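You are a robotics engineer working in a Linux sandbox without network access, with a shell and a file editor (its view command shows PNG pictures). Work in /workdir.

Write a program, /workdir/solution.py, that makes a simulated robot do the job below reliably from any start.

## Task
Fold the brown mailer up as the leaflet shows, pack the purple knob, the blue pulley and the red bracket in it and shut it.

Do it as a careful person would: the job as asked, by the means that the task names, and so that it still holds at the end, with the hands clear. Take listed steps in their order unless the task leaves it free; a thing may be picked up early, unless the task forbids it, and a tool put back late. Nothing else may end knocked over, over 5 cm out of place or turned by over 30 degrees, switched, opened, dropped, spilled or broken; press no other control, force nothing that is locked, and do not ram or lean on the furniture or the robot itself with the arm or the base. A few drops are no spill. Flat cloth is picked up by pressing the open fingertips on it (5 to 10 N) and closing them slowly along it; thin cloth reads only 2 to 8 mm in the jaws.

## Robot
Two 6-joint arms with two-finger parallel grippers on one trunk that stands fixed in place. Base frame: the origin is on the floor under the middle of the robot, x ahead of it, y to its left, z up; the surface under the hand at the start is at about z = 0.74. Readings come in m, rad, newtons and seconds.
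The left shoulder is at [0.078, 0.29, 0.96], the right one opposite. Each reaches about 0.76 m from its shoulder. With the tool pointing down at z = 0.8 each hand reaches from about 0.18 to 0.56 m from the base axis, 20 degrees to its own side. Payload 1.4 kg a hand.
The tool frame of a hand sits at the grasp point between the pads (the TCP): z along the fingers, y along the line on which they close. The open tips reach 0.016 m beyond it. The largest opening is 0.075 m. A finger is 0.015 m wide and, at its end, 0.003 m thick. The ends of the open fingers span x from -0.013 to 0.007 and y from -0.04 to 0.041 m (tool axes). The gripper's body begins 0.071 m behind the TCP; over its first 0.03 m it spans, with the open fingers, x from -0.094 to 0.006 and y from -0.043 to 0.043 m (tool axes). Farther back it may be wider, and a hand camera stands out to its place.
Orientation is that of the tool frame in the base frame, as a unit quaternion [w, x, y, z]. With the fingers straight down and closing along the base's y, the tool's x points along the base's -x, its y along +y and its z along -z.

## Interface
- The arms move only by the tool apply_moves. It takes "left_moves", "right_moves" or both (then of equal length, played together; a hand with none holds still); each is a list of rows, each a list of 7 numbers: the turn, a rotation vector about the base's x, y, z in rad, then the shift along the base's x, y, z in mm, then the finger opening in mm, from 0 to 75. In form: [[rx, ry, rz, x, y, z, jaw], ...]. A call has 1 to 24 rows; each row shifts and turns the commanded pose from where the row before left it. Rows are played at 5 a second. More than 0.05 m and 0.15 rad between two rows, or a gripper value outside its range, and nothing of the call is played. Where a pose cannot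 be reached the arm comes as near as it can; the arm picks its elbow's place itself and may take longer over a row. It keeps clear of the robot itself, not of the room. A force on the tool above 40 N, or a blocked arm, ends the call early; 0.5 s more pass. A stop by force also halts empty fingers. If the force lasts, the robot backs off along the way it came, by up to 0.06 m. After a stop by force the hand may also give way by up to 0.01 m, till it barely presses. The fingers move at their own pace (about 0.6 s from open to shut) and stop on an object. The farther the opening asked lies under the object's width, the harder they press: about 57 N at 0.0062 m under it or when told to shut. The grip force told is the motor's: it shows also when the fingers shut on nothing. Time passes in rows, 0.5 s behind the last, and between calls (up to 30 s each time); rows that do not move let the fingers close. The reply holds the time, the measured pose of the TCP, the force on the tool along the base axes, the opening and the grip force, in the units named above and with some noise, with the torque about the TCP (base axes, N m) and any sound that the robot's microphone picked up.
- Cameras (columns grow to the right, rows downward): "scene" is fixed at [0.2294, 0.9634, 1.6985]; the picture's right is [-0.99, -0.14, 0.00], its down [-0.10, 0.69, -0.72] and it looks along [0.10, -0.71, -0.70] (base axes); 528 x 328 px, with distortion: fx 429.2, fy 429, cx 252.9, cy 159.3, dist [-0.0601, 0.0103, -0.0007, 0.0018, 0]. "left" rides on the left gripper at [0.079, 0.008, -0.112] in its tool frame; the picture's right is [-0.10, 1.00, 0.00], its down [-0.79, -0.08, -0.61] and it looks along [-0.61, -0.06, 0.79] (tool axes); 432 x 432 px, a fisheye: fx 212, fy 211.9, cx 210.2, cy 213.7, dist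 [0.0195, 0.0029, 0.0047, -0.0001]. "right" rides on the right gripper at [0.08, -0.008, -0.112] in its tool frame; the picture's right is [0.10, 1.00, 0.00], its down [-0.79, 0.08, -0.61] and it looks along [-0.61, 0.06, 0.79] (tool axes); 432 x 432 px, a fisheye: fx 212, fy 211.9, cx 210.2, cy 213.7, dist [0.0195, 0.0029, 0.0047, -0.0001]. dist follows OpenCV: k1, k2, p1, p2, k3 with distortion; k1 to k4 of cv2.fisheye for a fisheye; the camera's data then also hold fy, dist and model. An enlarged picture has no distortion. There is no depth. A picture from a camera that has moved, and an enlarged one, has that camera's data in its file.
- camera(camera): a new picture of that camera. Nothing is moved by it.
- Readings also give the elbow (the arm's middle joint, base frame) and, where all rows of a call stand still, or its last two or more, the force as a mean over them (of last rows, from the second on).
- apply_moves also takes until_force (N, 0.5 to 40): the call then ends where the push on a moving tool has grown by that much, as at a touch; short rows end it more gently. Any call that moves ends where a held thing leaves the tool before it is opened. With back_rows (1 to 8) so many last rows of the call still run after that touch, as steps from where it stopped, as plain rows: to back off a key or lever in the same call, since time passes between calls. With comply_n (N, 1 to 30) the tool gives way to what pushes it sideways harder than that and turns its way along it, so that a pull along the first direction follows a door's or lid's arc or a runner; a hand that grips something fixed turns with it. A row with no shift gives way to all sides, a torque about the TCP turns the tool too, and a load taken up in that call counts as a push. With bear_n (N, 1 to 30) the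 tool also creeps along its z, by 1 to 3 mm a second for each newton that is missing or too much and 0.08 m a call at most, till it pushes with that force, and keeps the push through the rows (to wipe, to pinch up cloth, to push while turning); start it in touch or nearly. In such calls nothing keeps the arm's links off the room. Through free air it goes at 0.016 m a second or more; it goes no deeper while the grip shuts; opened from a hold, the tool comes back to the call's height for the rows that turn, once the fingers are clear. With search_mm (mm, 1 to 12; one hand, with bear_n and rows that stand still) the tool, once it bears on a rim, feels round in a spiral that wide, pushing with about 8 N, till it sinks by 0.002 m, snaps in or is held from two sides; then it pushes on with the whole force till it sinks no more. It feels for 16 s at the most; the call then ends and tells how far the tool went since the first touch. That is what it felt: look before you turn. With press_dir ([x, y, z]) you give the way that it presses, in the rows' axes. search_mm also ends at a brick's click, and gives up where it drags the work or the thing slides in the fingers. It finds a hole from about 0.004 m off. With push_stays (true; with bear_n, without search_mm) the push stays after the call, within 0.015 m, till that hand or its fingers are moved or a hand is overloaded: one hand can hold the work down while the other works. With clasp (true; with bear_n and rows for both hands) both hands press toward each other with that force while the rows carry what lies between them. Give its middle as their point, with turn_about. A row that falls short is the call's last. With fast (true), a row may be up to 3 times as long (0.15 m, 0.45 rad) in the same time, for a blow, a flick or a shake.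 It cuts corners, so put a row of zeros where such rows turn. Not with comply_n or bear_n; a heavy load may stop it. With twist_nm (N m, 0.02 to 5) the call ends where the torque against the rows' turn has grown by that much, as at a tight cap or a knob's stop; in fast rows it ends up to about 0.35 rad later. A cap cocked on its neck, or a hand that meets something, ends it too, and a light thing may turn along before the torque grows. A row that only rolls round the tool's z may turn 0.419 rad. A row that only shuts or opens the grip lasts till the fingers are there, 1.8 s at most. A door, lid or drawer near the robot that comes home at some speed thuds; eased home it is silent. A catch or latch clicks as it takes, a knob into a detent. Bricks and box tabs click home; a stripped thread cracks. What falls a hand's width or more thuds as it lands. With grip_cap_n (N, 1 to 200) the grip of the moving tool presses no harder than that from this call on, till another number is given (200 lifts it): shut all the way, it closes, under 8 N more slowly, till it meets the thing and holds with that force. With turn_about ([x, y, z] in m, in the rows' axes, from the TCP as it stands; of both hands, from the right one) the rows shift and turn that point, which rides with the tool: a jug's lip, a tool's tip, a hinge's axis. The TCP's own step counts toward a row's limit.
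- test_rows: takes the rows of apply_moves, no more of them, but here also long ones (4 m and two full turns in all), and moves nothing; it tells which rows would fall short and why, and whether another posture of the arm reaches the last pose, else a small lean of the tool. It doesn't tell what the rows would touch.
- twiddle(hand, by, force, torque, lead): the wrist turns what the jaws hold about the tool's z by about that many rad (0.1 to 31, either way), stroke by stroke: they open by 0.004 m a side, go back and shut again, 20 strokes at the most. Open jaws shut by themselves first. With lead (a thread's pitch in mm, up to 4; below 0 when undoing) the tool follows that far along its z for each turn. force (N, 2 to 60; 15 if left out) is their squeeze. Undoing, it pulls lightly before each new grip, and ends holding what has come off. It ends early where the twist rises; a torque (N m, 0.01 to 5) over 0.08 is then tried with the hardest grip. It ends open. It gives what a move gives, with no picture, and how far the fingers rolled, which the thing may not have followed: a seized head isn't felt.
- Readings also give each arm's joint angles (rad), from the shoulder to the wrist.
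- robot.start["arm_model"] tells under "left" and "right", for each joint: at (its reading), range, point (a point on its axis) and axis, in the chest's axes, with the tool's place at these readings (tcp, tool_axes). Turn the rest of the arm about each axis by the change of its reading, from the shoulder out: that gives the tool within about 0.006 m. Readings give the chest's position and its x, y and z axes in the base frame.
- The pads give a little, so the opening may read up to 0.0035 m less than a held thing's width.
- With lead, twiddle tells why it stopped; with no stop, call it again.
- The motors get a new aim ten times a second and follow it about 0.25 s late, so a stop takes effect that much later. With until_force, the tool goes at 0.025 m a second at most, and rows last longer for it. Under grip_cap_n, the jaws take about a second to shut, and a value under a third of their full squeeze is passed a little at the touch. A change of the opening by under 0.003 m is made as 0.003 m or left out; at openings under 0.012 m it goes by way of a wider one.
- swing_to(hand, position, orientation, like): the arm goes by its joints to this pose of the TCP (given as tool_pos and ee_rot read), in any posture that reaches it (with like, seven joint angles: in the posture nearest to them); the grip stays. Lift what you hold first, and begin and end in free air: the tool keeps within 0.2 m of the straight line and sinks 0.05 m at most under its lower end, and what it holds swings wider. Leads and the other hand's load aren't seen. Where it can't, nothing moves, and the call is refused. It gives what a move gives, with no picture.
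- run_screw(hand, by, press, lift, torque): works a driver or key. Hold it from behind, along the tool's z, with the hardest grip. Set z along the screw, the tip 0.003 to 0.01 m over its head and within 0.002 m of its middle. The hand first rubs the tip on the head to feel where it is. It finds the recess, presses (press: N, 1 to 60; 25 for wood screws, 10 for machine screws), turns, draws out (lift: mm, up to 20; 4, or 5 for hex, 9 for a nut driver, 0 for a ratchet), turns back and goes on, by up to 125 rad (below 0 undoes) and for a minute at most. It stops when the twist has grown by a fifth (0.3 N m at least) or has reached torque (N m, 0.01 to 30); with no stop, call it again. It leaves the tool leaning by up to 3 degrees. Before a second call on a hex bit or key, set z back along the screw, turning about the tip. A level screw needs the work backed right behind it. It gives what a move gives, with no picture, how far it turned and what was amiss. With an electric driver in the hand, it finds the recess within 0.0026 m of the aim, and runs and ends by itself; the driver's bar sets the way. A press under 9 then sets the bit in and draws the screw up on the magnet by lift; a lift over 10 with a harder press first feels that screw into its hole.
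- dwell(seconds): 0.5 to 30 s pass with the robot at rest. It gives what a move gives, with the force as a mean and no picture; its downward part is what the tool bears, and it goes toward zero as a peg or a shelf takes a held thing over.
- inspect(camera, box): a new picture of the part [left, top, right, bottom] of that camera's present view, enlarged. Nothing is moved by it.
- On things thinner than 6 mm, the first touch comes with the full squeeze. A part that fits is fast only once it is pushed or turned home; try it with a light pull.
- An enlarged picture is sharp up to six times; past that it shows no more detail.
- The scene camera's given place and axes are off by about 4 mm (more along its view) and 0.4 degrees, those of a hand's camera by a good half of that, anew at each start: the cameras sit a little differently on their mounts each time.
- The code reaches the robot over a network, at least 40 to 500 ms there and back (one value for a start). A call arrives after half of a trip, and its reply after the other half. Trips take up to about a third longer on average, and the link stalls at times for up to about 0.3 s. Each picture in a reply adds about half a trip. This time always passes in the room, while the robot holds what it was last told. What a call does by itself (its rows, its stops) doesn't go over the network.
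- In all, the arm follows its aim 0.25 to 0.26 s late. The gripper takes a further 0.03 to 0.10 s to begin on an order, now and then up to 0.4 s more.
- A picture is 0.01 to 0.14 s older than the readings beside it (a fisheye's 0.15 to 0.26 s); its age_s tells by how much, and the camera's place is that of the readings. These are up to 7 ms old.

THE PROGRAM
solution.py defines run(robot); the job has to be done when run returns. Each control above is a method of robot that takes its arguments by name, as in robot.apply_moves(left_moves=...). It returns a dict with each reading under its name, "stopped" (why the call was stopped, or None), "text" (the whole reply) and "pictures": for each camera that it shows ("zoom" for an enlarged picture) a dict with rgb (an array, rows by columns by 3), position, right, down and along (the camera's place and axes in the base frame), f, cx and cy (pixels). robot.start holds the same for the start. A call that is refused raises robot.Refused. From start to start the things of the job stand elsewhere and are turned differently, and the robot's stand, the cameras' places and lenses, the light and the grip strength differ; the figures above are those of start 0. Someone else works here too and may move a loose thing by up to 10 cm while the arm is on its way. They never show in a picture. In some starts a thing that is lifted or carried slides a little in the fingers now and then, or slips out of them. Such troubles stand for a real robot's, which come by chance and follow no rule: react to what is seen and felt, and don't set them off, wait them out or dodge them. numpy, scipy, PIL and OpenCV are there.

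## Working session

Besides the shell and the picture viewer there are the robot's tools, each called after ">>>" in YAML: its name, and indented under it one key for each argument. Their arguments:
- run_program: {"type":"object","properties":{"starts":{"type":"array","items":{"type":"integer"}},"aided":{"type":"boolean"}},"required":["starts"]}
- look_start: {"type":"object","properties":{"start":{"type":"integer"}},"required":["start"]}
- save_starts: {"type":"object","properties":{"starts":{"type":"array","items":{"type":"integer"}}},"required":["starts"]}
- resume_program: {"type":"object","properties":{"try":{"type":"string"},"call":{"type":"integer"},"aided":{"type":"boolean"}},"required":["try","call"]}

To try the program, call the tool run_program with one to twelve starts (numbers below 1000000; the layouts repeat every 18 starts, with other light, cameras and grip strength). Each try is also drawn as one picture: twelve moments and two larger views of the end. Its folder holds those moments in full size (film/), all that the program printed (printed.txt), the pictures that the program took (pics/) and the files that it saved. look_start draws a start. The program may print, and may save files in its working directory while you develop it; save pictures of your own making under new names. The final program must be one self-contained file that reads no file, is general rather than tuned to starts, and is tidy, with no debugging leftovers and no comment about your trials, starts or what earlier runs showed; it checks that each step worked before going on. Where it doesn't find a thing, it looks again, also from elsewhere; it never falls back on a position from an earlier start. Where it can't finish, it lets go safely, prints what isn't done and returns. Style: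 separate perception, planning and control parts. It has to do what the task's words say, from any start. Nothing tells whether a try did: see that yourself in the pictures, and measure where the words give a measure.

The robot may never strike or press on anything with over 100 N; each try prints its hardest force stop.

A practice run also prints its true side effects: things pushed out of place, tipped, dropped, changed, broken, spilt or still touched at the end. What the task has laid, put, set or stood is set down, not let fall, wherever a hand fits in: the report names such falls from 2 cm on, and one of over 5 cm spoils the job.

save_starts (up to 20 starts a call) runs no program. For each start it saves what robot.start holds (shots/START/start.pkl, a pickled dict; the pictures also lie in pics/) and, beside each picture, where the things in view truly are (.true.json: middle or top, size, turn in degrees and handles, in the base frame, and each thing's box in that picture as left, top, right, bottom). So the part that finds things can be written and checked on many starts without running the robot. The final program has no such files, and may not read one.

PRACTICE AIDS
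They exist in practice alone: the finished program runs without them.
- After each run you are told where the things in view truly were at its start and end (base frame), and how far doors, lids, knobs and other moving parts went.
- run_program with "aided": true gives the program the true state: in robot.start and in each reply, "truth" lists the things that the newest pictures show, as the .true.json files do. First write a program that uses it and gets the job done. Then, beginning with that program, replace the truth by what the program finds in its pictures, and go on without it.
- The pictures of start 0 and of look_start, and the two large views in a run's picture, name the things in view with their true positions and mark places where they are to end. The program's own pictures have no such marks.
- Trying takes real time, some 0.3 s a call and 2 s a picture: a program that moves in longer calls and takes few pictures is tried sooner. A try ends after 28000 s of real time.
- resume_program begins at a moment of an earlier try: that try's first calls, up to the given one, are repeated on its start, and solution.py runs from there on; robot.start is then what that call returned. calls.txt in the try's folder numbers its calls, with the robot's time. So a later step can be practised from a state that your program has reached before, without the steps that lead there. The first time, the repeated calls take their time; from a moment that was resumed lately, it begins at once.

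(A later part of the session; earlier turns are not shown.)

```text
truly, at the end (base frame, m): brown mailer right wall top middle [0.33, -0.098, 0.8], turned to 80.5 degrees (shut 90.0, open 0.0); brown mailer left wall top middle [0.353, 0.091, 0.8], turned to 82.4 degrees (shut 90.0, open 0.0); brown mailer right lid wing middle [0.331, -0.089, 0.777], turned to 92.5 degrees (shut 90.0, open 0.0); brown mailer right inner wall middle [0.331, -0.094, 0.772], turned to 98.7 degrees (shut 90.0, open 0.0); brown mailer right outer wall middle [0.33, -0.101, 0.771], turned to 89.6 degrees (shut 90.0, open 0.0); brown mailer left lid wing middle [0.352, 0.081, 0.777], turned to 94.8 degrees (shut 90.0, open 0.0); brown mailer left outer wall middle [0.353, 0.094, 0.771], turned to 89.6 degrees (shut 90.0, open 0.0); brown mailer left inner wall middle [0.353, 0.087, 0.772], turned to 96.9 degrees (shut 90.0, open 0.0); brown mailer lid middle [0.342, -0.004, 0.798], turned to 90.2 degrees (shut 90.0, open 0.0); brown mailer tuck flap middle [0.283, 0.003, 0.772], turned to 89.3 degrees (shut 90.0, open 0.0); brown mailer front wall middle [0.28, 0.004, 0.77], turned to 89.4 degrees (shut 90.0, open 0.0); brown mailer back wall middle [0.402, -0.011, 0.771], turned to 90.8 degrees (shut 90.0, open 0.0); crank middle [0.456, -0.36, 0.766], turned 90.0 degrees; spool pinion middle [0.526, -0.346, 0.774], turned -90.0 degrees; red hex driver middle [0.585, 0.384, 0.818], turned -90.0 degrees; spacer tube middle [0.456, -0.45, 0.763], turned -90.0 degrees
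truly, parts that move: brown mailer left front ear turns from 90 (shut) to 0 (open) degrees: -0 at the start, -0 to 169.1 on the way, 89.5 at the end; brown mailer front wall turns from 90 (shut) to 0 (open) degrees: 0 at the start, 0 to 90 on the way, 89.4 at the end; brown mailer left outer wall turns from 90 (shut) to 0 (open) degrees: 0 at the start, 0 to 90.4 on the way, 89.6 at the end; brown mailer left wall top turns from 90 (shut) to 0 (open) degrees: 0 at the start, 0 to 98.3 on the way, 82.4 at the end; brown mailer left inner wall turns from 90 (shut) to 0 (open) degrees: 0 at the start, 0 to 111 on the way, 96.9 at the end; brown mailer right front ear turns from 90 (shut) to 0 (open) degrees: -0 at the start, -0 to 163.1 on the way, 89.5 at the end; brown mailer right back ear turns from 90 (shut) to 0 (open) degrees: 0 at the start, -33.9 to 166.7 on the way, 89.6 at the end; brown mailer right wall top turns from 90 (shut) to 0 (open) degrees: 0 at the start, 0 to 98.6 on the way, 80.5 at the end

start 476298: the program ran to its end; ended at 727 s after 487 calls; force stops 0; side effects: none; picture: runs/091_start476298/film.png
truly, at the start (base frame, m): brown mailer middle [0.273, 0.05, 0.741], turned -111.0 degrees; purple knob middle [0.479, 0.291, 0.75], turned 9.0 degrees; brown mailer inside top [0.277, 0.049, 0.743], turned -111.0 degrees; blue pulley middle [0.318, -0.201, 0.75], turned -165.0 degrees; red bracket middle [0.453, -0.226, 0.75], turned -50.0 degrees; brown mailer right back ear middle [0.311, -0.096, 0.741], turned to 0.0 degrees (shut 90.0, open 0.0); brown mailer right lid wing middle [0.402, -0.117, 0.741], turned to 0.0 degrees (shut 90.0, open 0.0); brown mailer right wall top middle [0.215, -0.098, 0.741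], turned to 0.0 degrees (shut 90.0, open 0.0); brown mailer right outer wall middle [0.227, -0.068, 0.741], turned to 0.0 degrees (shut 90.0, open 0.0); brown mailer right inner wall middle [0.203, -0.128, 0.741], turned to 0.0 degrees (shut 90.0, open 0.0); brown mailer left outer wall middle [0.32, 0.169, 0.741], turned to 0.0 degrees (shut 90.0, open 0.0); brown mailer back wall middle [0.358, 0.017, 0.741], turned to -0.0 degrees (shut 90.0, open 0.0); brown mailer left wall top middle [0.332, 0.199, 0.741], turned to 0.0 degrees (shut 90.0, open 0.0); brown mailer left back ear middle [0.401, 0.131, 0.741], turned to 0.0 degrees (shut 90.0, open 0.0); crank middle [0.356, -0.31, 0.766], turned 90.0 degrees; brown mailer left front ear middle [0.235, 0.197, 0.741], turned to -0.0 degrees (shut 90.0, open 0.0)
truly, at the end (base frame, m): brown mailer left wall top middle [0.373, 0.138, 0.8], turned to 81.1 degrees (shut 90.0, open 0.0); brown mailer right wall top middle [0.357, -0.052, 0.8], turned to 80.4 degrees (shut 90.0, open 0.0); brown mailer left lid wing middle [0.372, 0.128, 0.776], turned to 95.1 degrees (shut 90.0, open 0.0); brown mailer right lid wing middle [0.358, -0.044, 0.776], turned to 89.0 degrees (shut 90.0, open 0.0); brown mailer left inner wall middle [0.373, 0.134, 0.772], turned to 98.1 degrees (shut 90.0, open 0.0); brown mailer left outer wall middle [0.373, 0.141, 0.771], turned to 89.6 degrees (shut 90.0, open 0.0); brown mailer right inner wall middle [0.357, -0.048, 0.772], turned to 98.8 degrees (shut 90.0, open 0.0); brown mailer right outer wall middle [0.357, -0.055, 0.771], turned to 89.6 degrees (shut 90.0, open 0.0); brown mailer lid middle [0.365, 0.043, 0.797], turned to 90.9 degrees (shut 90.0, open 0.0); brown mailer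 front wall middle [0.303, 0.048, 0.77], turned to 89.2 degrees (shut 90.0, open 0.0); brown mailer tuck flap middle [0.306, 0.048, 0.769], turned to 88.6 degrees (shut 90.0, open 0.0); brown mailer back wall middle [0.426, 0.038, 0.771], turned to 91.2 degrees (shut 90.0, open 0.0); crank middle [0.356, -0.31, 0.766], turned 90.0 degrees; spool pinion middle [0.426, -0.296, 0.774], turned -90.0 degrees; red hex driver middle [0.485, 0.434, 0.818], turned -90.0 degrees; crank gear middle [0.426, -0.366, 0.783], turned -90.0 degrees
truly, parts that move: brown mailer right back ear turns from 90 (shut) to 0 (open) degrees: 0 at the start, -29.9 to 163.4 on the way, 89.5 at the end; brown mailer right lid wing turns from 90 (shut) to 0 (open) degrees: 0 at the start, 0 to 149.7 on the way, 89 at the end; brown mailer right wall top turns from 90 (shut) to 0 (open) degrees: 0 at the start, 0 to 98.9 on the way, 80.4 at the end; brown mailer right outer wall turns from 90 (shut) to 0 (open) degrees: 0 at the start, 0 to 90.5 on the way, 89.6 at the end; brown mailer right inner wall turns from 90 (shut) to 0 (open) degrees: 0 at the start, 0 to 111.9 on the way, 98.8 at the end; brown mailer left outer wall turns from 90 (shut) to 0 (open) degrees: 0 at the start, 0 to 90.5 on the way, 89.6 at the end; brown mailer back wall turns from 90 (shut) to 0 (open) degrees: -0 at the start, -0 to 148.6 on the way, 91.2 at the end; brown mailer left wall top turns from 90 (shut) to 0 (open) degrees: 0 at the start, 0 to 98.4 on the way, 81.1 at the end

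start 543225: the program ran to its end; ended at 754 s after 466 calls; force stops 0; side effects: none; picture: runs/091_start543225/film.png
truly, at the start (base frame, m): brown mailer middle [0.389, 0.052, 0.741], turned -107.0 degrees; purple knob middle [0.637, 0.262, 0.75], turned 110.0 degrees; brown mailer inside top [0.393, 0.051, 0.743], turned -107.0 degrees; blue pulley middle [0.462, -0.197, 0.75], turned -128.0 degrees; red bracket middle [0.375, -0.237, 0.75], turned -28.0 degrees; brown mailer front wall middle [0.303, 0.078, 0.741], turned to 0.0 degrees (shut 90.0, open 0.0); brown mailer left front ear middle [0.339, 0.195, 0.741], turned to -0.0 degrees (shut 90.0, open 0.0); brown mailer left outer wall middle [0.426, 0.174, 0.741], turned to 0.0 degrees (shut 90.0, open 0.0); brown mailer left wall top middle [0.435, 0.205, 0.741], turned to 0.0 degrees (shut 90.0, open 0.0); brown mailer right front ear middle [0.269, -0.04, 0.741], turned to -0.0 degrees (shut 90.0, open 0.0); brown mailer left inner wall middle [0.444, 0.236, 0.741], turned to 0.0 degrees (shut 90.0, open 0.0); bearing plate middle [0.37, -0.47, 0.744], turned -90.0 degrees; brown mailer back wall middle [0.476, 0.026, 0.741], turned to -0.0 degrees (shut 90.0, open 0.0); brown mailer left back ear middle [0.51, 0.144, 0.741], turned to 0.0 degrees (shut 90.0, open 0.0); brown mailer right outer wall middle [0.353, -0.07, 0.741], turned to 0.0 degrees (shut 90.0, open 0.0); spacer tube middle [0.456, -0.45, 0.763], turned -90.0 degrees
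truly, at the end (base frame, m): brown mailer left wall top middle [0.364, 0.075, 0.8], turned to 80.9 degrees (shut 90.0, open 0.0); brown mailer right wall top middle [0.378, -0.115, 0.8], turned to 81.7 degrees (shut 90.0, open 0.0); brown mailer left lid wing middle [0.364, 0.065, 0.776], turned to 94.2 degrees (shut 90.0, open 0.0); brown mailer left inner wall middle [0.364, 0.071, 0.772], turned to 98.3 degrees (shut 90.0, open 0.0); brown mailer left outer wall middle [0.363, 0.078, 0.771], turned to 89.6 degrees (shut 90.0, open 0.0); brown mailer right lid wing middle [0.378, -0.105, 0.776], turned to 93.1 degrees (shut 90.0, open 0.0); brown mailer right outer wall middle [0.379, -0.118, 0.771], turned to 89.6 degrees (shut 90.0, open 0.0); brown mailer right inner wall middle [0.378, -0.111, 0.772], turned to 97.5 degrees (shut 90.0, open 0.0); brown mailer lid middle [0.371, -0.02, 0.797], turned to 91.0 degrees (shut 90.0, open 0.0); brown mailer front wall middle [0.309, -0.025, 0.77], turned to 89.3 degrees (shut 90.0, open 0.0); brown mailer back wall middle [0.432, -0.015, 0.771], turned to 91.2 degrees (shut 90.0, open 0.0); crank middle [0.456, -0.36, 0.766], turned 90.0 degrees; spool pinion middle [0.526, -0.346, 0.774], turned -90.0 degrees; crank gear middle [0.526, -0.416, 0.783], turned -90.0 degrees; spacer tube middle [0.456, -0.45, 0.763], turned -90.0 degrees; gear holder middle [0.493, -0.421, 0.747], turned -90.0 degrees
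truly, parts that move: brown mailer front wall turns from 90 (shut) to 0 (open) degrees: 0 at the start, 0 to 89.5 on the way, 89.3 at the end; brown mailer left front ear turns from 90 (shut) to 0 (open) degrees: -0 at the start, -0.7 to 161.6 on the way, 89.5 at the end; brown mailer left outer wall turns from 90 (shut) to 0 (open) degrees: 0 at the start, 0 to 90 on the way, 89.6 at the end; brown mailer left wall top turns from 90 (shut) to 0 (open) degrees: 0 at the start, 0 to 98.4 on the way, 80.9 at the end; brown mailer right front ear turns from 90 (shut) to 0 (open) degrees: -0 at the start, -0 to 169 on the way, 89.5 at the end; brown mailer left inner wall turns from 90 (shut) to 0 (open) degrees: 0 at the start, 0 to 110.1 on the way, 98.3 at the end; brown mailer back wall turns from 90 (shut) to 0 (open) degrees: -0 at the start, -0 to 150.7 on the way, 91.2 at the end; brown mailer left back ear turns from 90 (shut) to 0 (open) degrees: 0 at the start, -39.1 to 164.5 on the way, 89.6 at the end

start 924523: the program ran to its end; ended at 802 s after 490 calls; force stops 0; side effects: none; picture: runs/091_start924523/film.png
truly, at the start (base frame, m): brown mailer middle [0.306, -0.01, 0.741], turned -116.0 degrees; purple knob middle [0.511, 0.165, 0.75], turned 126.0 degrees; brown mailer inside top [0.31, -0.012, 0.743], turned -116.0 degrees; blue pulley middle [0.425, -0.283, 0.75], turned 157.0 degrees; red bracket middle [0.344, -0.264, 0.75], turned -168.0 degrees; brown mailer right back ear middle [0.332, -0.159, 0.741], turned to 0.0 degrees (shut 90.0, open 0.0); brown mailer left outer wall middle [0.363, 0.104, 0.741], turned to 0.0 degrees (shut 90.0, open 0.0); brown mailer left wall top middle [0.377, 0.133, 0.741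], turned to 0.0 degrees (shut 90.0, open 0.0); brown mailer left front ear middle [0.28, 0.139, 0.741], turned to -0.0 degrees (shut 90.0, open 0.0); brown mailer right lid wing middle [0.421, -0.187, 0.741], turned to 0.0 degrees (shut 90.0, open 0.0); brown mailer left inner wall middle [0.391, 0.162, 0.741], turned to 0.0 degrees (shut 90.0, open 0.0); brown mailer front wall middle [0.225, 0.03, 0.741], turned to 0.0 degrees (shut 90.0, open 0.0); brown mailer right wall top middle [0.236, -0.153, 0.741], turned to 0.0 degrees (shut 90.0, open 0.0); brown mailer right outer wall middle [0.25, -0.124, 0.741], turned to 0.0 degrees (shut 90.0, open 0.0); brown mailer left back ear middle [0.44, 0.06, 0.741], turned to 0.0 degrees (shut 90.0, open 0.0); brown mailer right inner wall middle [0.222, -0.182, 0.741], turned to 0.0 degrees (shut 90.0, open 0.0)
truly, at the end (base frame, m): brown mailer right wall top middle [0.352, -0.132, 0.8], turned to 80.6 degrees (shut 90.0, open 0.0); brown mailer left wall top middle [0.366, 0.058, 0.8], turned to 82.4 degrees (shut 90.0, open 0.0); brown mailer right lid wing middle [0.353, -0.122, 0.776], turned to 92.5 degrees (shut 90.0, open 0.0); brown mailer right inner wall middle [0.352, -0.128, 0.772], turned to 98.6 degrees (shut 90.0, open 0.0); brown mailer right outer wall middle [0.352, -0.135, 0.771], turned to 89.6 degrees (shut 90.0, open 0.0); brown mailer left lid wing middle [0.366, 0.049, 0.776], turned to 93.7 degrees (shut 90.0, open 0.0); brown mailer left outer wall middle [0.367, 0.062, 0.771], turned to 89.6 degrees (shut 90.0, open 0.0); brown mailer left inner wall middle [0.366, 0.055, 0.772], turned to 96.8 degrees (shut 90.0, open 0.0); brown mailer lid middle [0.36, -0.037, 0.797], turned to 91.2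 degrees (shut 90.0, open 0.0); brown mailer front wall middle [0.298, -0.032, 0.77], turned to 89.3 degrees (shut 90.0, open 0.0); brown mailer tuck flap middle [0.301, -0.032, 0.769], turned to 88.4 degrees (shut 90.0, open 0.0); brown mailer back wall middle [0.42, -0.041, 0.771], turned to 91.0 degrees (shut 90.0, open 0.0); red hex driver middle [0.485, 0.334, 0.818], turned -90.0 degrees; crank middle [0.356, -0.41, 0.766], turned 90.0 degrees; spool pinion middle [0.426, -0.396, 0.774], turned -90.0 degrees; tool stand middle [0.453, 0.38, 0.763], turned -90.0 degrees
truly, parts that move: brown mailer right back ear turns from 90 (shut) to 0 (open) degrees: 0 at the start, -29.2 to 166.3 on the way, 89.5 at the end; brown mailer left outer wall turns from 90 (shut) to 0 (open) degrees: 0 at the start, 0 to 90.4 on the way, 89.6 at the end; brown mailer left wall top turns from 90 (shut) to 0 (open) degrees: 0 at the start, 0 to 98.3 on the way, 82.4 at the end; brown mailer left front ear turns from 90 (shut) to 0 (open) degrees: -0 at the start, -0 to 162.6 on the way, 89.5 at the end; brown mailer right lid wing turns from 90 (shut) to 0 (open) degrees: 0 at the start, 0 to 156.4 on the way, 92.5 at the end; brown mailer left inner wall turns from 90 (shut) to 0 (open) degrees: 0 at the start, 0 to 111.5 on the way, 96.8 at the end; brown mailer front wall turns from 90 (shut) to 0 (open) degrees: 0 at the start, 0 to 90 on the way, 89.3 at the end; brown mailer right wall top turns from 90 (shut) to 0 (open) degrees: 0 at the start, 0 to 98.9 on the way, 80.6 at the end

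start 877527: the program ran to its end; ended at 841 s after 480 calls; force stops 0; side effects: none; picture: runs/091_start877527/film.png
truly, at the start (base frame, m): brown mailer middle [0.329, 0.055, 0.741], turned -113.0 degrees; purple knob middle [0.509, 0.237, 0.75], turned 167.0 degrees; brown mailer inside top [0.333, 0.053, 0.743], turned -113.0 degrees; blue pulley middle [0.555, -0.232, 0.75], turned -51.0 degrees; red bracket middle [0.389, -0.203, 0.75], turned 54.0 degrees; brown mailer right back ear middle [0.363, -0.093, 0.741], turned to 0.0 degrees (shut 90.0, open 0.0); crank middle [0.406, -0.31, 0.766], turned 90.0 degrees; brown mailer right inner wall middle [0.253, -0.121, 0.741], turned to 0.0 degrees (shut 90.0, open 0.0); brown mailer right wall top middle [0.266, -0.092, 0.741], turned to 0.0 degrees (shut 90.0, open 0.0); brown mailer right lid wing middle [0.452, -0.116, 0.741], turned to 0.0 degrees (shut 90.0, open 0.0); spool pinion middle [0.476, -0.296, 0.774], turned -90.0 degrees; brown mailer right outer wall middle [0.279, -0.062, 0.741], turned to 0.0 degrees (shut 90.0, open 0.0); brown mailer left front ear middle [0.296, 0.203, 0.741], turned to -0.0 degrees (shut 90.0, open 0.0); brown mailer left outer wall middle [0.38, 0.172, 0.741], turned to 0.0 degrees (shut 90.0, open 0.0); brown mailer front wall middle [0.246, 0.091, 0.741], turned to 0.0 degrees (shut 90.0, open 0.0); brown mailer left wall top middle [0.392, 0.202, 0.741], turned to 0.0 degrees (shut 90.0, open 0.0)
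truly, at the end (base frame, m): brown mailer right wall top middle [0.364, -0.047, 0.8], turned to 80.7 degrees (shut 90.0, open 0.0); brown mailer left wall top middle [0.381, 0.143, 0.8], turned to 81.7 degrees (shut 90.0, open 0.0); brown mailer right lid wing middle [0.364, -0.038, 0.776], turned to 91.6 degrees (shut 90.0, open 0.0); brown mailer left lid wing middle [0.38, 0.133, 0.776], turned to 94.4 degrees (shut 90.0, open 0.0); brown mailer right inner wall middle [0.364, -0.043, 0.772], turned to 98.5 degrees (shut 90.0, open 0.0); brown mailer right outer wall middle [0.364, -0.05, 0.771], turned to 89.6 degrees (shut 90.0, open 0.0); brown mailer left outer wall middle [0.381, 0.146, 0.771], turned to 89.6 degrees (shut 90.0, open 0.0); brown mailer left inner wall middle [0.38, 0.139, 0.772], turned to 97.5 degrees (shut 90.0, open 0.0); brown mailer lid middle [0.373, 0.048, 0.797], turned to 90.9 degrees (shut 90.0, open 0.0); brown mailer front wall middle [0.311, 0.054, 0.77], turned to 89.2 degrees (shut 90.0, open 0.0); brown mailer tuck flap middle [0.314, 0.053, 0.769], turned to 88.7 degrees (shut 90.0, open 0.0); brown mailer back wall middle [0.433, 0.043, 0.771], turned to 91.2 degrees (shut 90.0, open 0.0); crank middle [0.406, -0.31, 0.766], turned 90.0 degrees; red hex driver middle [0.535, 0.434, 0.818], turned -90.0 degrees; spool pinion middle [0.476, -0.296, 0.774], turned -90.0 degrees; crank gear middle [0.476, -0.366, 0.783], turned -90.0 degrees
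truly, parts that move: brown mailer right back ear turns from 90 (shut) to 0 (open) degrees: 0 at the start, -18.1 to 163.2 on the way, 89.6 at the end; brown mailer right inner wall turns from 90 (shut) to 0 (open) degrees: 0 at the start, 0 to 104.3 on the way, 98.5 at the end; brown mailer right wall top turns from 90 (shut) to 0 (open) degrees: 0 at the start, 0 to 98.9 on the way, 80.7 at the end; brown mailer right lid wing turns from 90 (shut) to 0 (open) degrees: 0 at the start, 0 to 154.7 on the way, 91.6 at the end; brown mailer right outer wall turns from 90 (shut) to 0 (open) degrees: 0 at the start, 0 to 90.6 on the way, 89.6 at the end; brown mailer left front ear turns from 90 (shut) to 0 (open) degrees: -0 at the start, -0 to 171.6 on the way, 89.5 at the end; brown mailer left outer wall turns from 90 (shut) to 0 (open) degrees: 0 at the start, 0 to 90.4 on the way, 89.6 at the end; brown mailer front wall turns from 90 (shut) to 0 (open) degrees: 0 at the start, 0 to 89.9 on the way, 89.2 at the end

start 520986: the program ran to its end; ended at 766 s after 501 calls; force stops 0; side effects: none; picture: runs/091_start520986/film.png
truly, at the start (base frame, m): brown mailer middle [0.355, -0.009, 0.741], turned -53.0 degrees; purple knob middle [0.619, 0.214, 0.75], turned -129.0 degrees; brown mailer inside top [0.358, -0.007, 0.743], turned -53.0 degrees; blue pulley middle [0.28, -0.224, 0.75], turned 66.0 degrees; red bracket middle [0.534, -0.237, 0.75], turned -96.0 degrees; brown mailer right front ear middle [0.356, -0.16, 0.741], turned to -0.0 degrees (shut 90.0, open 0.0); brown mailer right outer wall middle [0.431, -0.111, 0.741], turned to 0.0 degrees (shut 90.0, open 0.0); brown mailer right wall top middle [0.45, -0.137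, 0.741], turned to 0.0 degrees (shut 90.0, open 0.0); brown mailer right inner wall middle [0.469, -0.163, 0.741], turned to 0.0 degrees (shut 90.0, open 0.0); brown mailer left outer wall middle [0.279, 0.093, 0.741], turned to 0.0 degrees (shut 90.0, open 0.0); brown mailer front wall middle [0.283, -0.063, 0.741], turned to 0.0 degrees (shut 90.0, open 0.0); brown mailer left wall top middle [0.26, 0.119, 0.741], turned to 0.0 degrees (shut 90.0, open 0.0); spool pinion middle [0.426, -0.346, 0.774], turned -90.0 degrees; crank middle [0.356, -0.36, 0.766], turned 90.0 degrees; brown mailer left inner wall middle [0.241, 0.145, 0.741], turned to 0.0 degrees (shut 90.0, open 0.0); brown mailer left front ear middle [0.21, 0.036, 0.741], turned to -0.0 degrees (shut 90.0, open 0.0)
truly, at the end (base frame, m): brown mailer left wall top middle [0.352, 0.077, 0.8], turned to 80.5 degrees (shut 90.0, open 0.0); brown mailer right wall top middle [0.363, -0.113, 0.8], turned to 80.8 degrees (shut 90.0, open 0.0); brown mailer left lid wing middle [0.352, 0.068, 0.776], turned to 91.2 degrees (shut 90.0, open 0.0); brown mailer left inner wall middle [0.352, 0.073, 0.772], turned to 98.7 degrees (shut 90.0, open 0.0); brown mailer left outer wall middle [0.352, 0.08, 0.771], turned to 89.6 degrees (shut 90.0, open 0.0); brown mailer right lid wing middle [0.362, -0.104, 0.776], turned to 91.8 degrees (shut 90.0, open 0.0); brown mailer right outer wall middle [0.363, -0.116, 0.771], turned to 89.6 degrees (shut 90.0, open 0.0); brown mailer right inner wall middle [0.363, -0.109, 0.772], turned to 98.4 degrees (shut 90.0, open 0.0); brown mailer lid middle [0.358, -0.018, 0.797], turned to 90.9 degrees (shut 90.0, open 0.0); brown mailer front wall middle [0.296, -0.021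, 0.77], turned to 89.1 degrees (shut 90.0, open 0.0); brown mailer tuck flap middle [0.299, -0.021, 0.769], turned to 88.7 degrees (shut 90.0, open 0.0); brown mailer back wall middle [0.418, -0.015, 0.771], turned to 91.3 degrees (shut 90.0, open 0.0); crank middle [0.356, -0.36, 0.766], turned 90.0 degrees; spool pinion middle [0.426, -0.346, 0.774], turned -90.0 degrees; red hex driver middle [0.485, 0.384, 0.818], turned -90.0 degrees; crank gear middle [0.426, -0.416, 0.783], turned -90.0 degrees
truly, parts that move: brown mailer right front ear turns from 90 (shut) to 0 (open) degrees: -0 at the start, -0 to 164.7 on the way, 89.5 at the end; brown mailer right outer wall turns from 90 (shut) to 0 (open) degrees: 0 at the start, 0 to 90.5 on the way, 89.6 at the end; brown mailer right wall top turns from 90 (shut) to 0 (open) degrees: 0 at the start, 0 to 98.1 on the way, 80.8 at the end; brown mailer right inner wall turns from 90 (shut) to 0 (open) degrees: 0 at the start, 0 to 111.5 on the way, 98.4 at the end; brown mailer left outer wall turns from 90 (shut) to 0 (open) degrees: 0 at the start, 0 to 90.4 on the way, 89.6 at the end; brown mailer front wall turns from 90 (shut) to 0 (open) degrees: 0 at the start, 0 to 91.3 on the way, 89.1 at the end; brown mailer left wall top turns from 90 (shut) to 0 (open) degrees: 0 at the start, 0 to 98.9 on the way, 80.5 at the end; brown mailer left inner wall turns from 90 (shut) to 0 (open) degrees: 0 at the start, 0 to 111.5 on the way, 98.7 at the end

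start 550871: the program ran to its end; ended at 683 s after 484 calls; force stops 0; side effects: none; picture: runs/091_start550871/film.png
truly, at the start (base frame, m): brown mailer middle [0.374, -0.089, 0.741], turned -88.0 degrees; purple knob middle [0.559, 0.2, 0.75], turned -150.0 degrees; brown mailer inside top [0.378, -0.089, 0.743], turned -88.0 degrees; blue pulley middle [0.263, -0.311, 0.75], turned 73.0 degrees; red bracket middle [0.521, -0.28, 0.75], turned 109.0 degrees; brown mailer right front ear middle [0.288, -0.214, 0.741], turned to -0.0 degrees (shut 90.0, open 0.0); brown mailer left wall top middle [0.369, 0.07, 0.741], turned to 0.0 degrees (shut 90.0, open 0.0); brown mailer right outer wall middle [0.377, -0.217, 0.741], turned to 0.0 degrees (shut 90.0, open 0.0); brown mailer left inner wall middle [0.368, 0.102, 0.741], turned to 0.0 degrees (shut 90.0, open 0.0); brown mailer left outer wall middle [0.37, 0.038, 0.741], turned to 0.0 degrees (shut 90.0, open 0.0); brown mailer left front ear middle [0.281, 0.03, 0.741], turned to -0.0 degrees (shut 90.0, open 0.0); brown mailer right wall top middle [0.378, -0.249, 0.741], turned to 0.0 degrees (shut 90.0, open 0.0); brown mailer right inner wall middle [0.379, -0.281, 0.741], turned to 0.0 degrees (shut 90.0, open 0.0); brown mailer front wall middle [0.283, -0.092, 0.741], turned to 0.0 degrees (shut 90.0, open 0.0); brown mailer right back ear middle [0.466, -0.209, 0.741], turned to 0.0 degrees (shut 90.0, open 0.0); brown mailer left back ear middle [0.459, 0.035, 0.741], turned to 0.0 degrees (shut 90.0, open 0.0)
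truly, at the end (base frame, m): brown mailer right wall top middle [0.355, -0.136, 0.8], turned to 80.7 degrees (shut 90.0, open 0.0); brown mailer left wall top middle [0.37, 0.054, 0.8], turned to 81.8 degrees (shut 90.0, open 0.0); brown mailer right lid wing middle [0.356, -0.127, 0.776], turned to 91.6 degrees (shut 90.0, open 0.0); brown mailer left lid wing middle [0.37, 0.045, 0.776], turned to 91.7 degrees (shut 90.0, open 0.0); brown mailer right outer wall middle [0.355, -0.139, 0.771], turned to 89.6 degrees (shut 90.0, open 0.0); brown mailer right inner wall middle [0.355, -0.132, 0.772], turned to 98.5 degrees (shut 90.0, open 0.0); brown mailer left outer wall middle [0.371, 0.057, 0.771], turned to 89.6 degrees (shut 90.0, open 0.0); brown mailer left inner wall middle [0.37, 0.05, 0.772], turned to 97.5 degrees (shut 90.0, open 0.0); brown mailer lid middle [0.364, -0.041, 0.797], turned to 91.5 degrees (shut 90.0, open 0.0); brown mailer front wall middle [0.301, -0.036, 0.77], turned to 89.6 degrees (shut 90.0, open 0.0); brown mailer tuck flap middle [0.304, -0.036, 0.769], turned to 88.0 degrees (shut 90.0, open 0.0); brown mailer back wall middle [0.424, -0.046, 0.771], turned to 90.7 degrees (shut 90.0, open 0.0); crank middle [0.406, -0.41, 0.766], turned 90.0 degrees; red hex driver middle [0.535, 0.334, 0.818], turned -90.0 degrees; spool pinion middle [0.476, -0.396, 0.774], turned -90.0 degrees; crank gear middle [0.476, -0.466, 0.783], turned -90.0 degrees
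truly, parts that move: brown mailer right front ear turns from 90 (shut) to 0 (open) degrees: -0 at the start, -3.9 to 161.4 on the way, 89.5 at the end; brown mailer left wall top turns from 90 (shut) to 0 (open) degrees: 0 at the start, 0 to 98.2 on the way, 81.8 at the end; brown mailer right outer wall turns from 90 (shut) to 0 (open) degrees: 0 at the start, 0 to 90 on the way, 89.6 at the end; brown mailer left inner wall turns from 90 (shut) to 0 (open) degrees: 0 at the start, 0 to 111.8 on the way, 97.5 at the end; brown mailer left outer wall turns from 90 (shut) to 0 (open) degrees: 0 at the start, 0 to 90.4 on the way, 89.6 at the end; brown mailer left front ear turns from 90 (shut) to 0 (open) degrees: -0 at the start, -0 to 159 on the way, 89.5 at the end; brown mailer right wall top turns from 90 (shut) to 0 (open) degrees: 0 at the start, 0 to 98.3 on the way, 80.7 at the end; brown mailer right inner wall turns from 90 (shut) to 0 (open) degrees: 0 at the start, 0 to 111.8 on the way, 98.5 at the end
```

```bash
cd /workdir && cat dev/sheet86.py | head -30; python3 dev/sheet86.py 91; python3 dev/sheet86b.py 91; cat runs/091_*/printed.txt
```

```text
import sys,glob,os
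from PIL import Image, ImageDraw
run=sys.argv[1]
ds=sorted(glob.glob(f'runs/{run}_start*'))
W=300
sheet=Image.new('RGB',(W*6,W*((len(ds)*2+5)//6)))
k=0
for d in ds:
    ps=sorted(glob.glob(d+'/pics/*_left.png')+glob.glob(d+'/pics/*_right.png'))
    for p in ps[-4:-2]:
        im=Image.open(p).resize((W,W))
        ImageDraw.Draw(im).text((3,3),os.path.basename(d)[9:]+' '+os.path.basename(p),fill=(255,255,0))
        sheet.paste(im,((k%6)*W,(k//6)*W)); k+=1
sheet.save('view/a.png')
While folding the back wall: the right hand missed the wing: it closed to 0.0 mm
Traceback (most recent call last):
    fh = fp.fileno()
         ^^^^^^^^^
AttributeError: '_idat' object has no attribute 'fileno'

During handling of the above exception, another exception occurred:

Traceback (most recent call last):
  File "/workdir/dev/sheet86.py", line 14, in <module>
    sheet.save('view/a.png')
    ~~~~~~~~~~^^^^^^^^^^^^^^
ValueError: cannot write empty image
Traceback (most recent call last):
AttributeError: '_idat' object has no attribute 'fileno'

During handling of the above exception, another exception occurred:

Traceback (most recent call last):
  File "/workdir/dev/sheet86b.py", line 14, in <module>
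    sheet.save('view/b.png')
    ~~~~~~~~~~^^^^^^^^^^^^^^
ValueError: cannot write empty image
```

View /workdir/view/a.png

View /workdir/view/b.png

```bash
cd /workdir && python3 dev/sheet86.py 091; python3 dev/sheet86b.py 091
```

```text
(no output)
```

View /workdir/view/a.png

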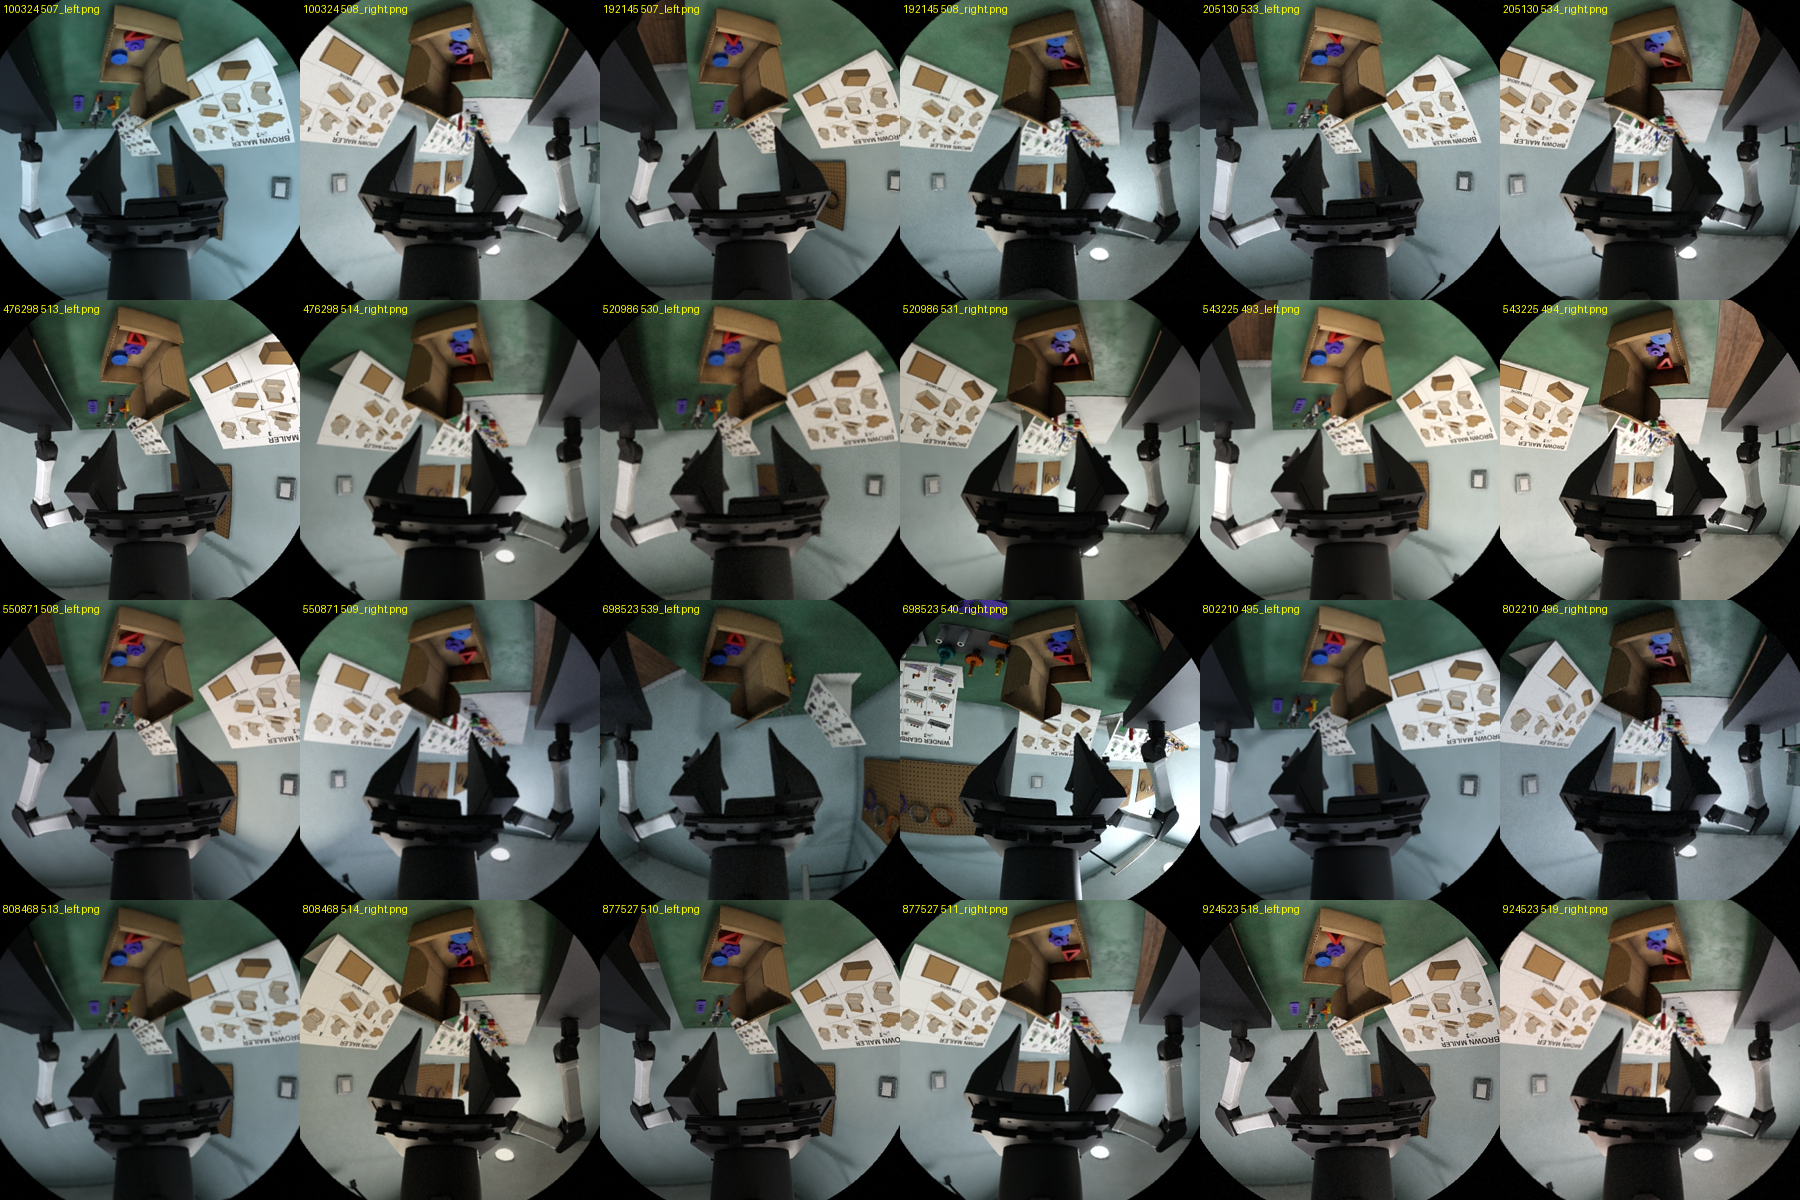

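View /workdir/view/b.png

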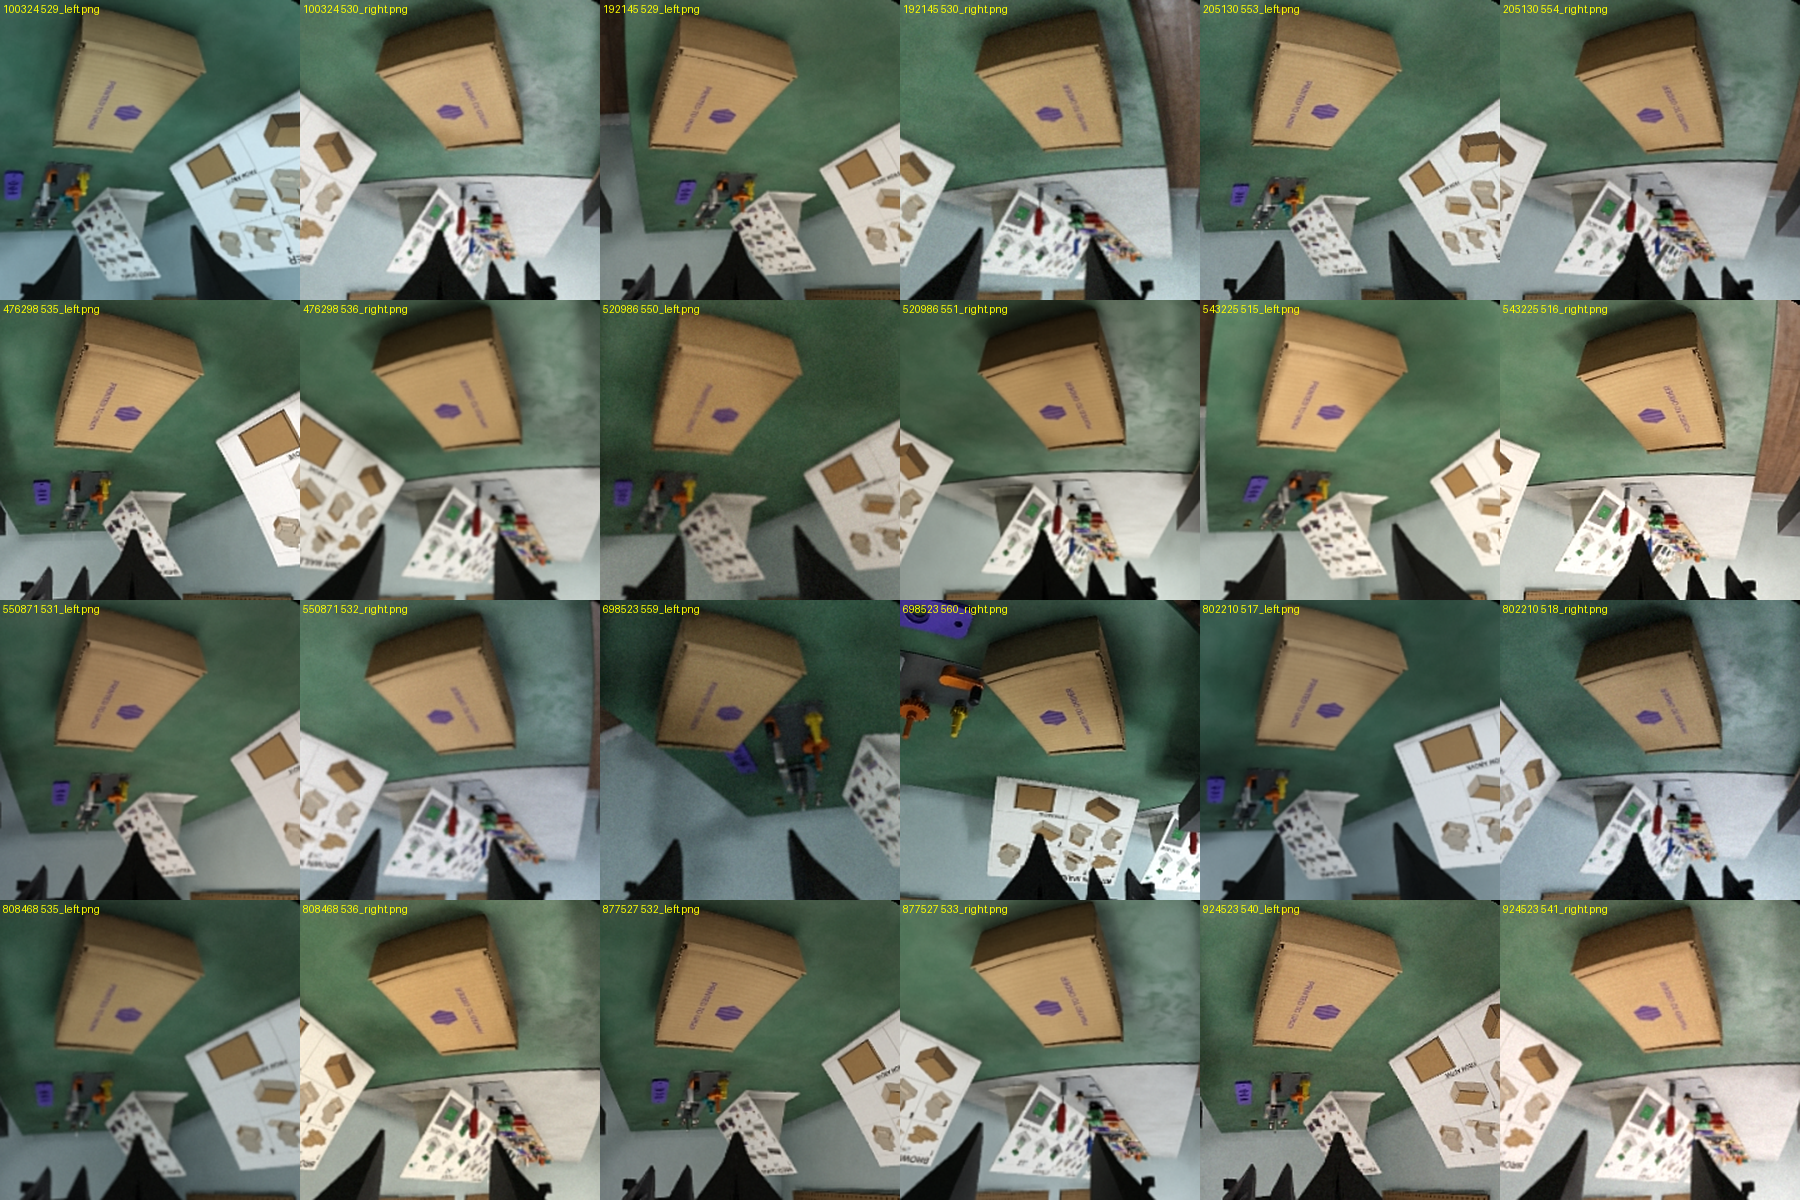

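```bash
cd /workdir && cp prog.py dev/validated_091.py && cat > solution.py <<'E'
import sys; sys.path[:0]=['/workdir','/workdir/dev']
def run(robot):
    import har
    har.go(robot,until='back_wall')
E
grep -n "class WingGrip" -A78 src/5_planning.py; grep -n "def pressing\b" -A30 src/5_planning.py; grep -n "def pressing_lid" -A14 src/5_planning.py
```

```text
72:class WingGrip:
73-    """The poses of a hand that pinches the lid's wing and so steers the lid and the back wall.
74-
75-    The pads turn on the card as the wall comes up: 'twist' is the tool's turn about them.
76-    """
77-
78-    PAD = np.array([-3, 0, 5.0])
79-
80-    def __init__(self, hand):
81-        self.hand = hand
82-        self.along, self.aside = 182.0, 0.0
83-
84-    def tool(self, back, wing, twist, lid=0):
85-        turn = rot_x(-90) @ rot_y(twist) @ TOOL_DOWN
86-        grip = make_pose(turn, [self.along, 120, CARD / 2] - turn @ self.PAD)
87-        return shift(y=self.aside) @ panel_pose("wing", {"back": back, "lid": lid, "wing": wing}) @ grip
88-
89-    def aim(self, frame, back, wing, twist, lid=0, push=NO_PUSH, jaw=0, step=14):
90-        return Reach(self.hand, frame).pose(self.tool(back, wing, twist, lid), jaw, push, step)
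91-
92-    def pry(self, frame, v, z, push=NO_PUSH, step=30):
93-        """The outer finger's pad at the flat wing's edge."""
94-        return Reach(self.hand, frame).tip((197, v, z), attitude(0, -18, 8), 46, 1, push, step)
95-
96-    def fork(self, frame, v, z, push=NO_PUSH, step=8):
97-        """The open jaws round the wing's raised edge; the place is that of the lower fingertip."""
98-        turn = self.tool(0, 35, self.first_twist(frame))[:3, :3]
99-        return Reach(self.hand, frame).pose(make_pose(turn, [185, v, z] - turn @ (PAD_MIDDLE + [0, 25, 0])), 50, push, step)
100-
101-    def pinch(self, frame):
102-        return self.aim(frame, 0, 35, self.first_twist(frame))
103-
104-    def raising(self, room, frames, back, wing=None, lid=0):
105-        """The aim for this angle of the back wall in the first frame, and the wing's angle at that aim.
106-
107-        Its twist is one that the arm can keep in all the frames; where need be, the wing is bent farther.
108-        """
109-        wing = np.interp(back, [20, 45, 60, 75, 98], [35, 30, 25, 18, 10]) if wing is None else wing
110-        wanted = np.interp(back, [20, 45, 55, 75, 98], [-14, -5, 10, 18, 22])
111-        options = [(0.4 * abs(twist - wanted) + 0.7 * more, twist, wing + more) for twist in range(-35, 51, 5) for more in (0, 8, 16)]
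112-        best, best_merit = None, -np.inf
113-        for cost, twist, angle in sorted(options):
114-            if 10 - cost > best_merit:
115-                aims = [self.aim(frame, back, angle, twist, lid) for frame in frames]
116-                merit = min(room.margin(self.hand, aims), 10) - cost
117-                if merit > best_merit:
118-                    best, best_merit = (aims[0], angle), merit
119-        return best
120-
121-    def first_twist(self, frame):
122-        """The wrist cannot point the fingers back at the robot."""
123-        return -14 + np.clip(self.hand.side * heading(frame) + 5, -20, 0)
124-
125-    def refit(self, frame, back, wing):
126-        """Takes over where the pads truly sit, given the folds that the hand was sent to make."""
127-        true = transform(Reach(self.hand, frame).local(self.hand.tool()), self.PAD)
128-        planned = transform(self.tool(back, wing, 0), self.PAD)
129-        radii = [np.hypot(point[0] - BACK_U, point[2] - CARD / 2) for point in (true, planned)]
130-        self.along += np.clip(radii[0] - radii[1], -6, 6)
131-        self.aside += np.clip(true[1] - planned[1], -12, 12)
132-
133-
134-class FrontGrip:
135-    """The poses of a hand that pinches the front wall."""
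136-
137-    SPOT = 70
138-
139-    def __init__(self, hand, v=SPOT):
140-        self.hand = hand
141-        turn = rot_y(-90) @ square_attitude(-90, 0, 22)
142-        self.grip = make_pose(turn, [-92, v, CARD / 2] - turn @ PAD_MIDDLE)
143-
144-    def aim(self, frame, front, push=NO_PUSH, jaw=0, step=14):
145-        return Reach(self.hand, frame).pose(panel_pose("front", {"front": front}) @ self.grip, jaw, push, step)
146-
147-    def refit(self, frame):
148-        """Takes over where the pads truly sit; returns the wall's angle, which is that of the pads."""
149-        tool = Reach(self.hand, frame).local(self.hand.tool())
150-        front = np.degrees(np.arctan2(tool[0, 1], tool[2, 1]))
184:def pressing(hand, frame, u, v, turn, force):
185-    """The aims above a spot of the mailer, close over it, on it and pressing it; the attitude is in base axes."""
186-    reach = Reach(hand, shift(*transform(Reach(hand, frame).frame, (u, v, 0))))
187-    return [reach.tip((0, 0, 30), turn), reach.tip((0, 0, 9), turn, step=11), reach.tip((0, 0, CARD), turn, step=3.5),
188-            reach.tip((0, 0, CARD), turn, push=down(force))]
189-
190-
191-def pressing_lid(hand, frame):
192-    return pressing(hand, frame, 165, 24, attitude(0, -18, 22), 19)
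193-
194-
195-def pressing_floor(hand, frame):
196-    """The way of holding the floor down that fits between the trunk and the rising lid."""
197-    return pressing(hand, frame, max(-30, 268 - frame[0, 3]), 0, attitude(-90, -12, 30), 13)
198-
199-
200-def highest_back(helper, frame):
201-    """How far the back wall can rise before the lid meets the motor that stands out of the helper's wrist."""
202-    _, points, axes = helper.kinematics.chain(helper.joints)
203-    u, _, z = transform(inverse(frame) @ helper.arm.base, points[4] + np.outer((46, -46), axes[4])).T
204-    to_motor = np.degrees(np.arctan2(z, u - BACK_U)).min()
205-    return 92 if to_motor > 95 else to_motor - 13
206-
207-
208-@dataclass(frozen=True)
209-class Grasp:
210-    """How a hand stands on a part: its yaw in base axes, how far ahead of the part's middle, and its leans.
211-
212-    'lean' is toward the hand's camera, 'cant' to its left.
213-    """
214-    hand: Hand
191:def pressing_lid(hand, frame):
192-    return pressing(hand, frame, 165, 24, attitude(0, -18, 22), 19)
193-
194-
195-def pressing_floor(hand, frame):
196-    """The way of holding the floor down that fits between the trunk and the rising lid."""
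197-    return pressing(hand, frame, max(-30, 268 - frame[0, 3]), 0, attitude(-90, -12, 30), 13)
198-
199-
200-def highest_back(helper, frame):
201-    """How far the back wall can rise before the lid meets the motor that stands out of the helper's wrist."""
202-    _, points, axes = helper.kinematics.chain(helper.joints)
203-    u, _, z = transform(inverse(frame) @ helper.arm.base, points[4] + np.outer((46, -46), axes[4])).T
204-    to_motor = np.degrees(np.arctan2(z, u - BACK_U)).min()
205-    return 92 if to_motor > 95 else to_motor - 13
```

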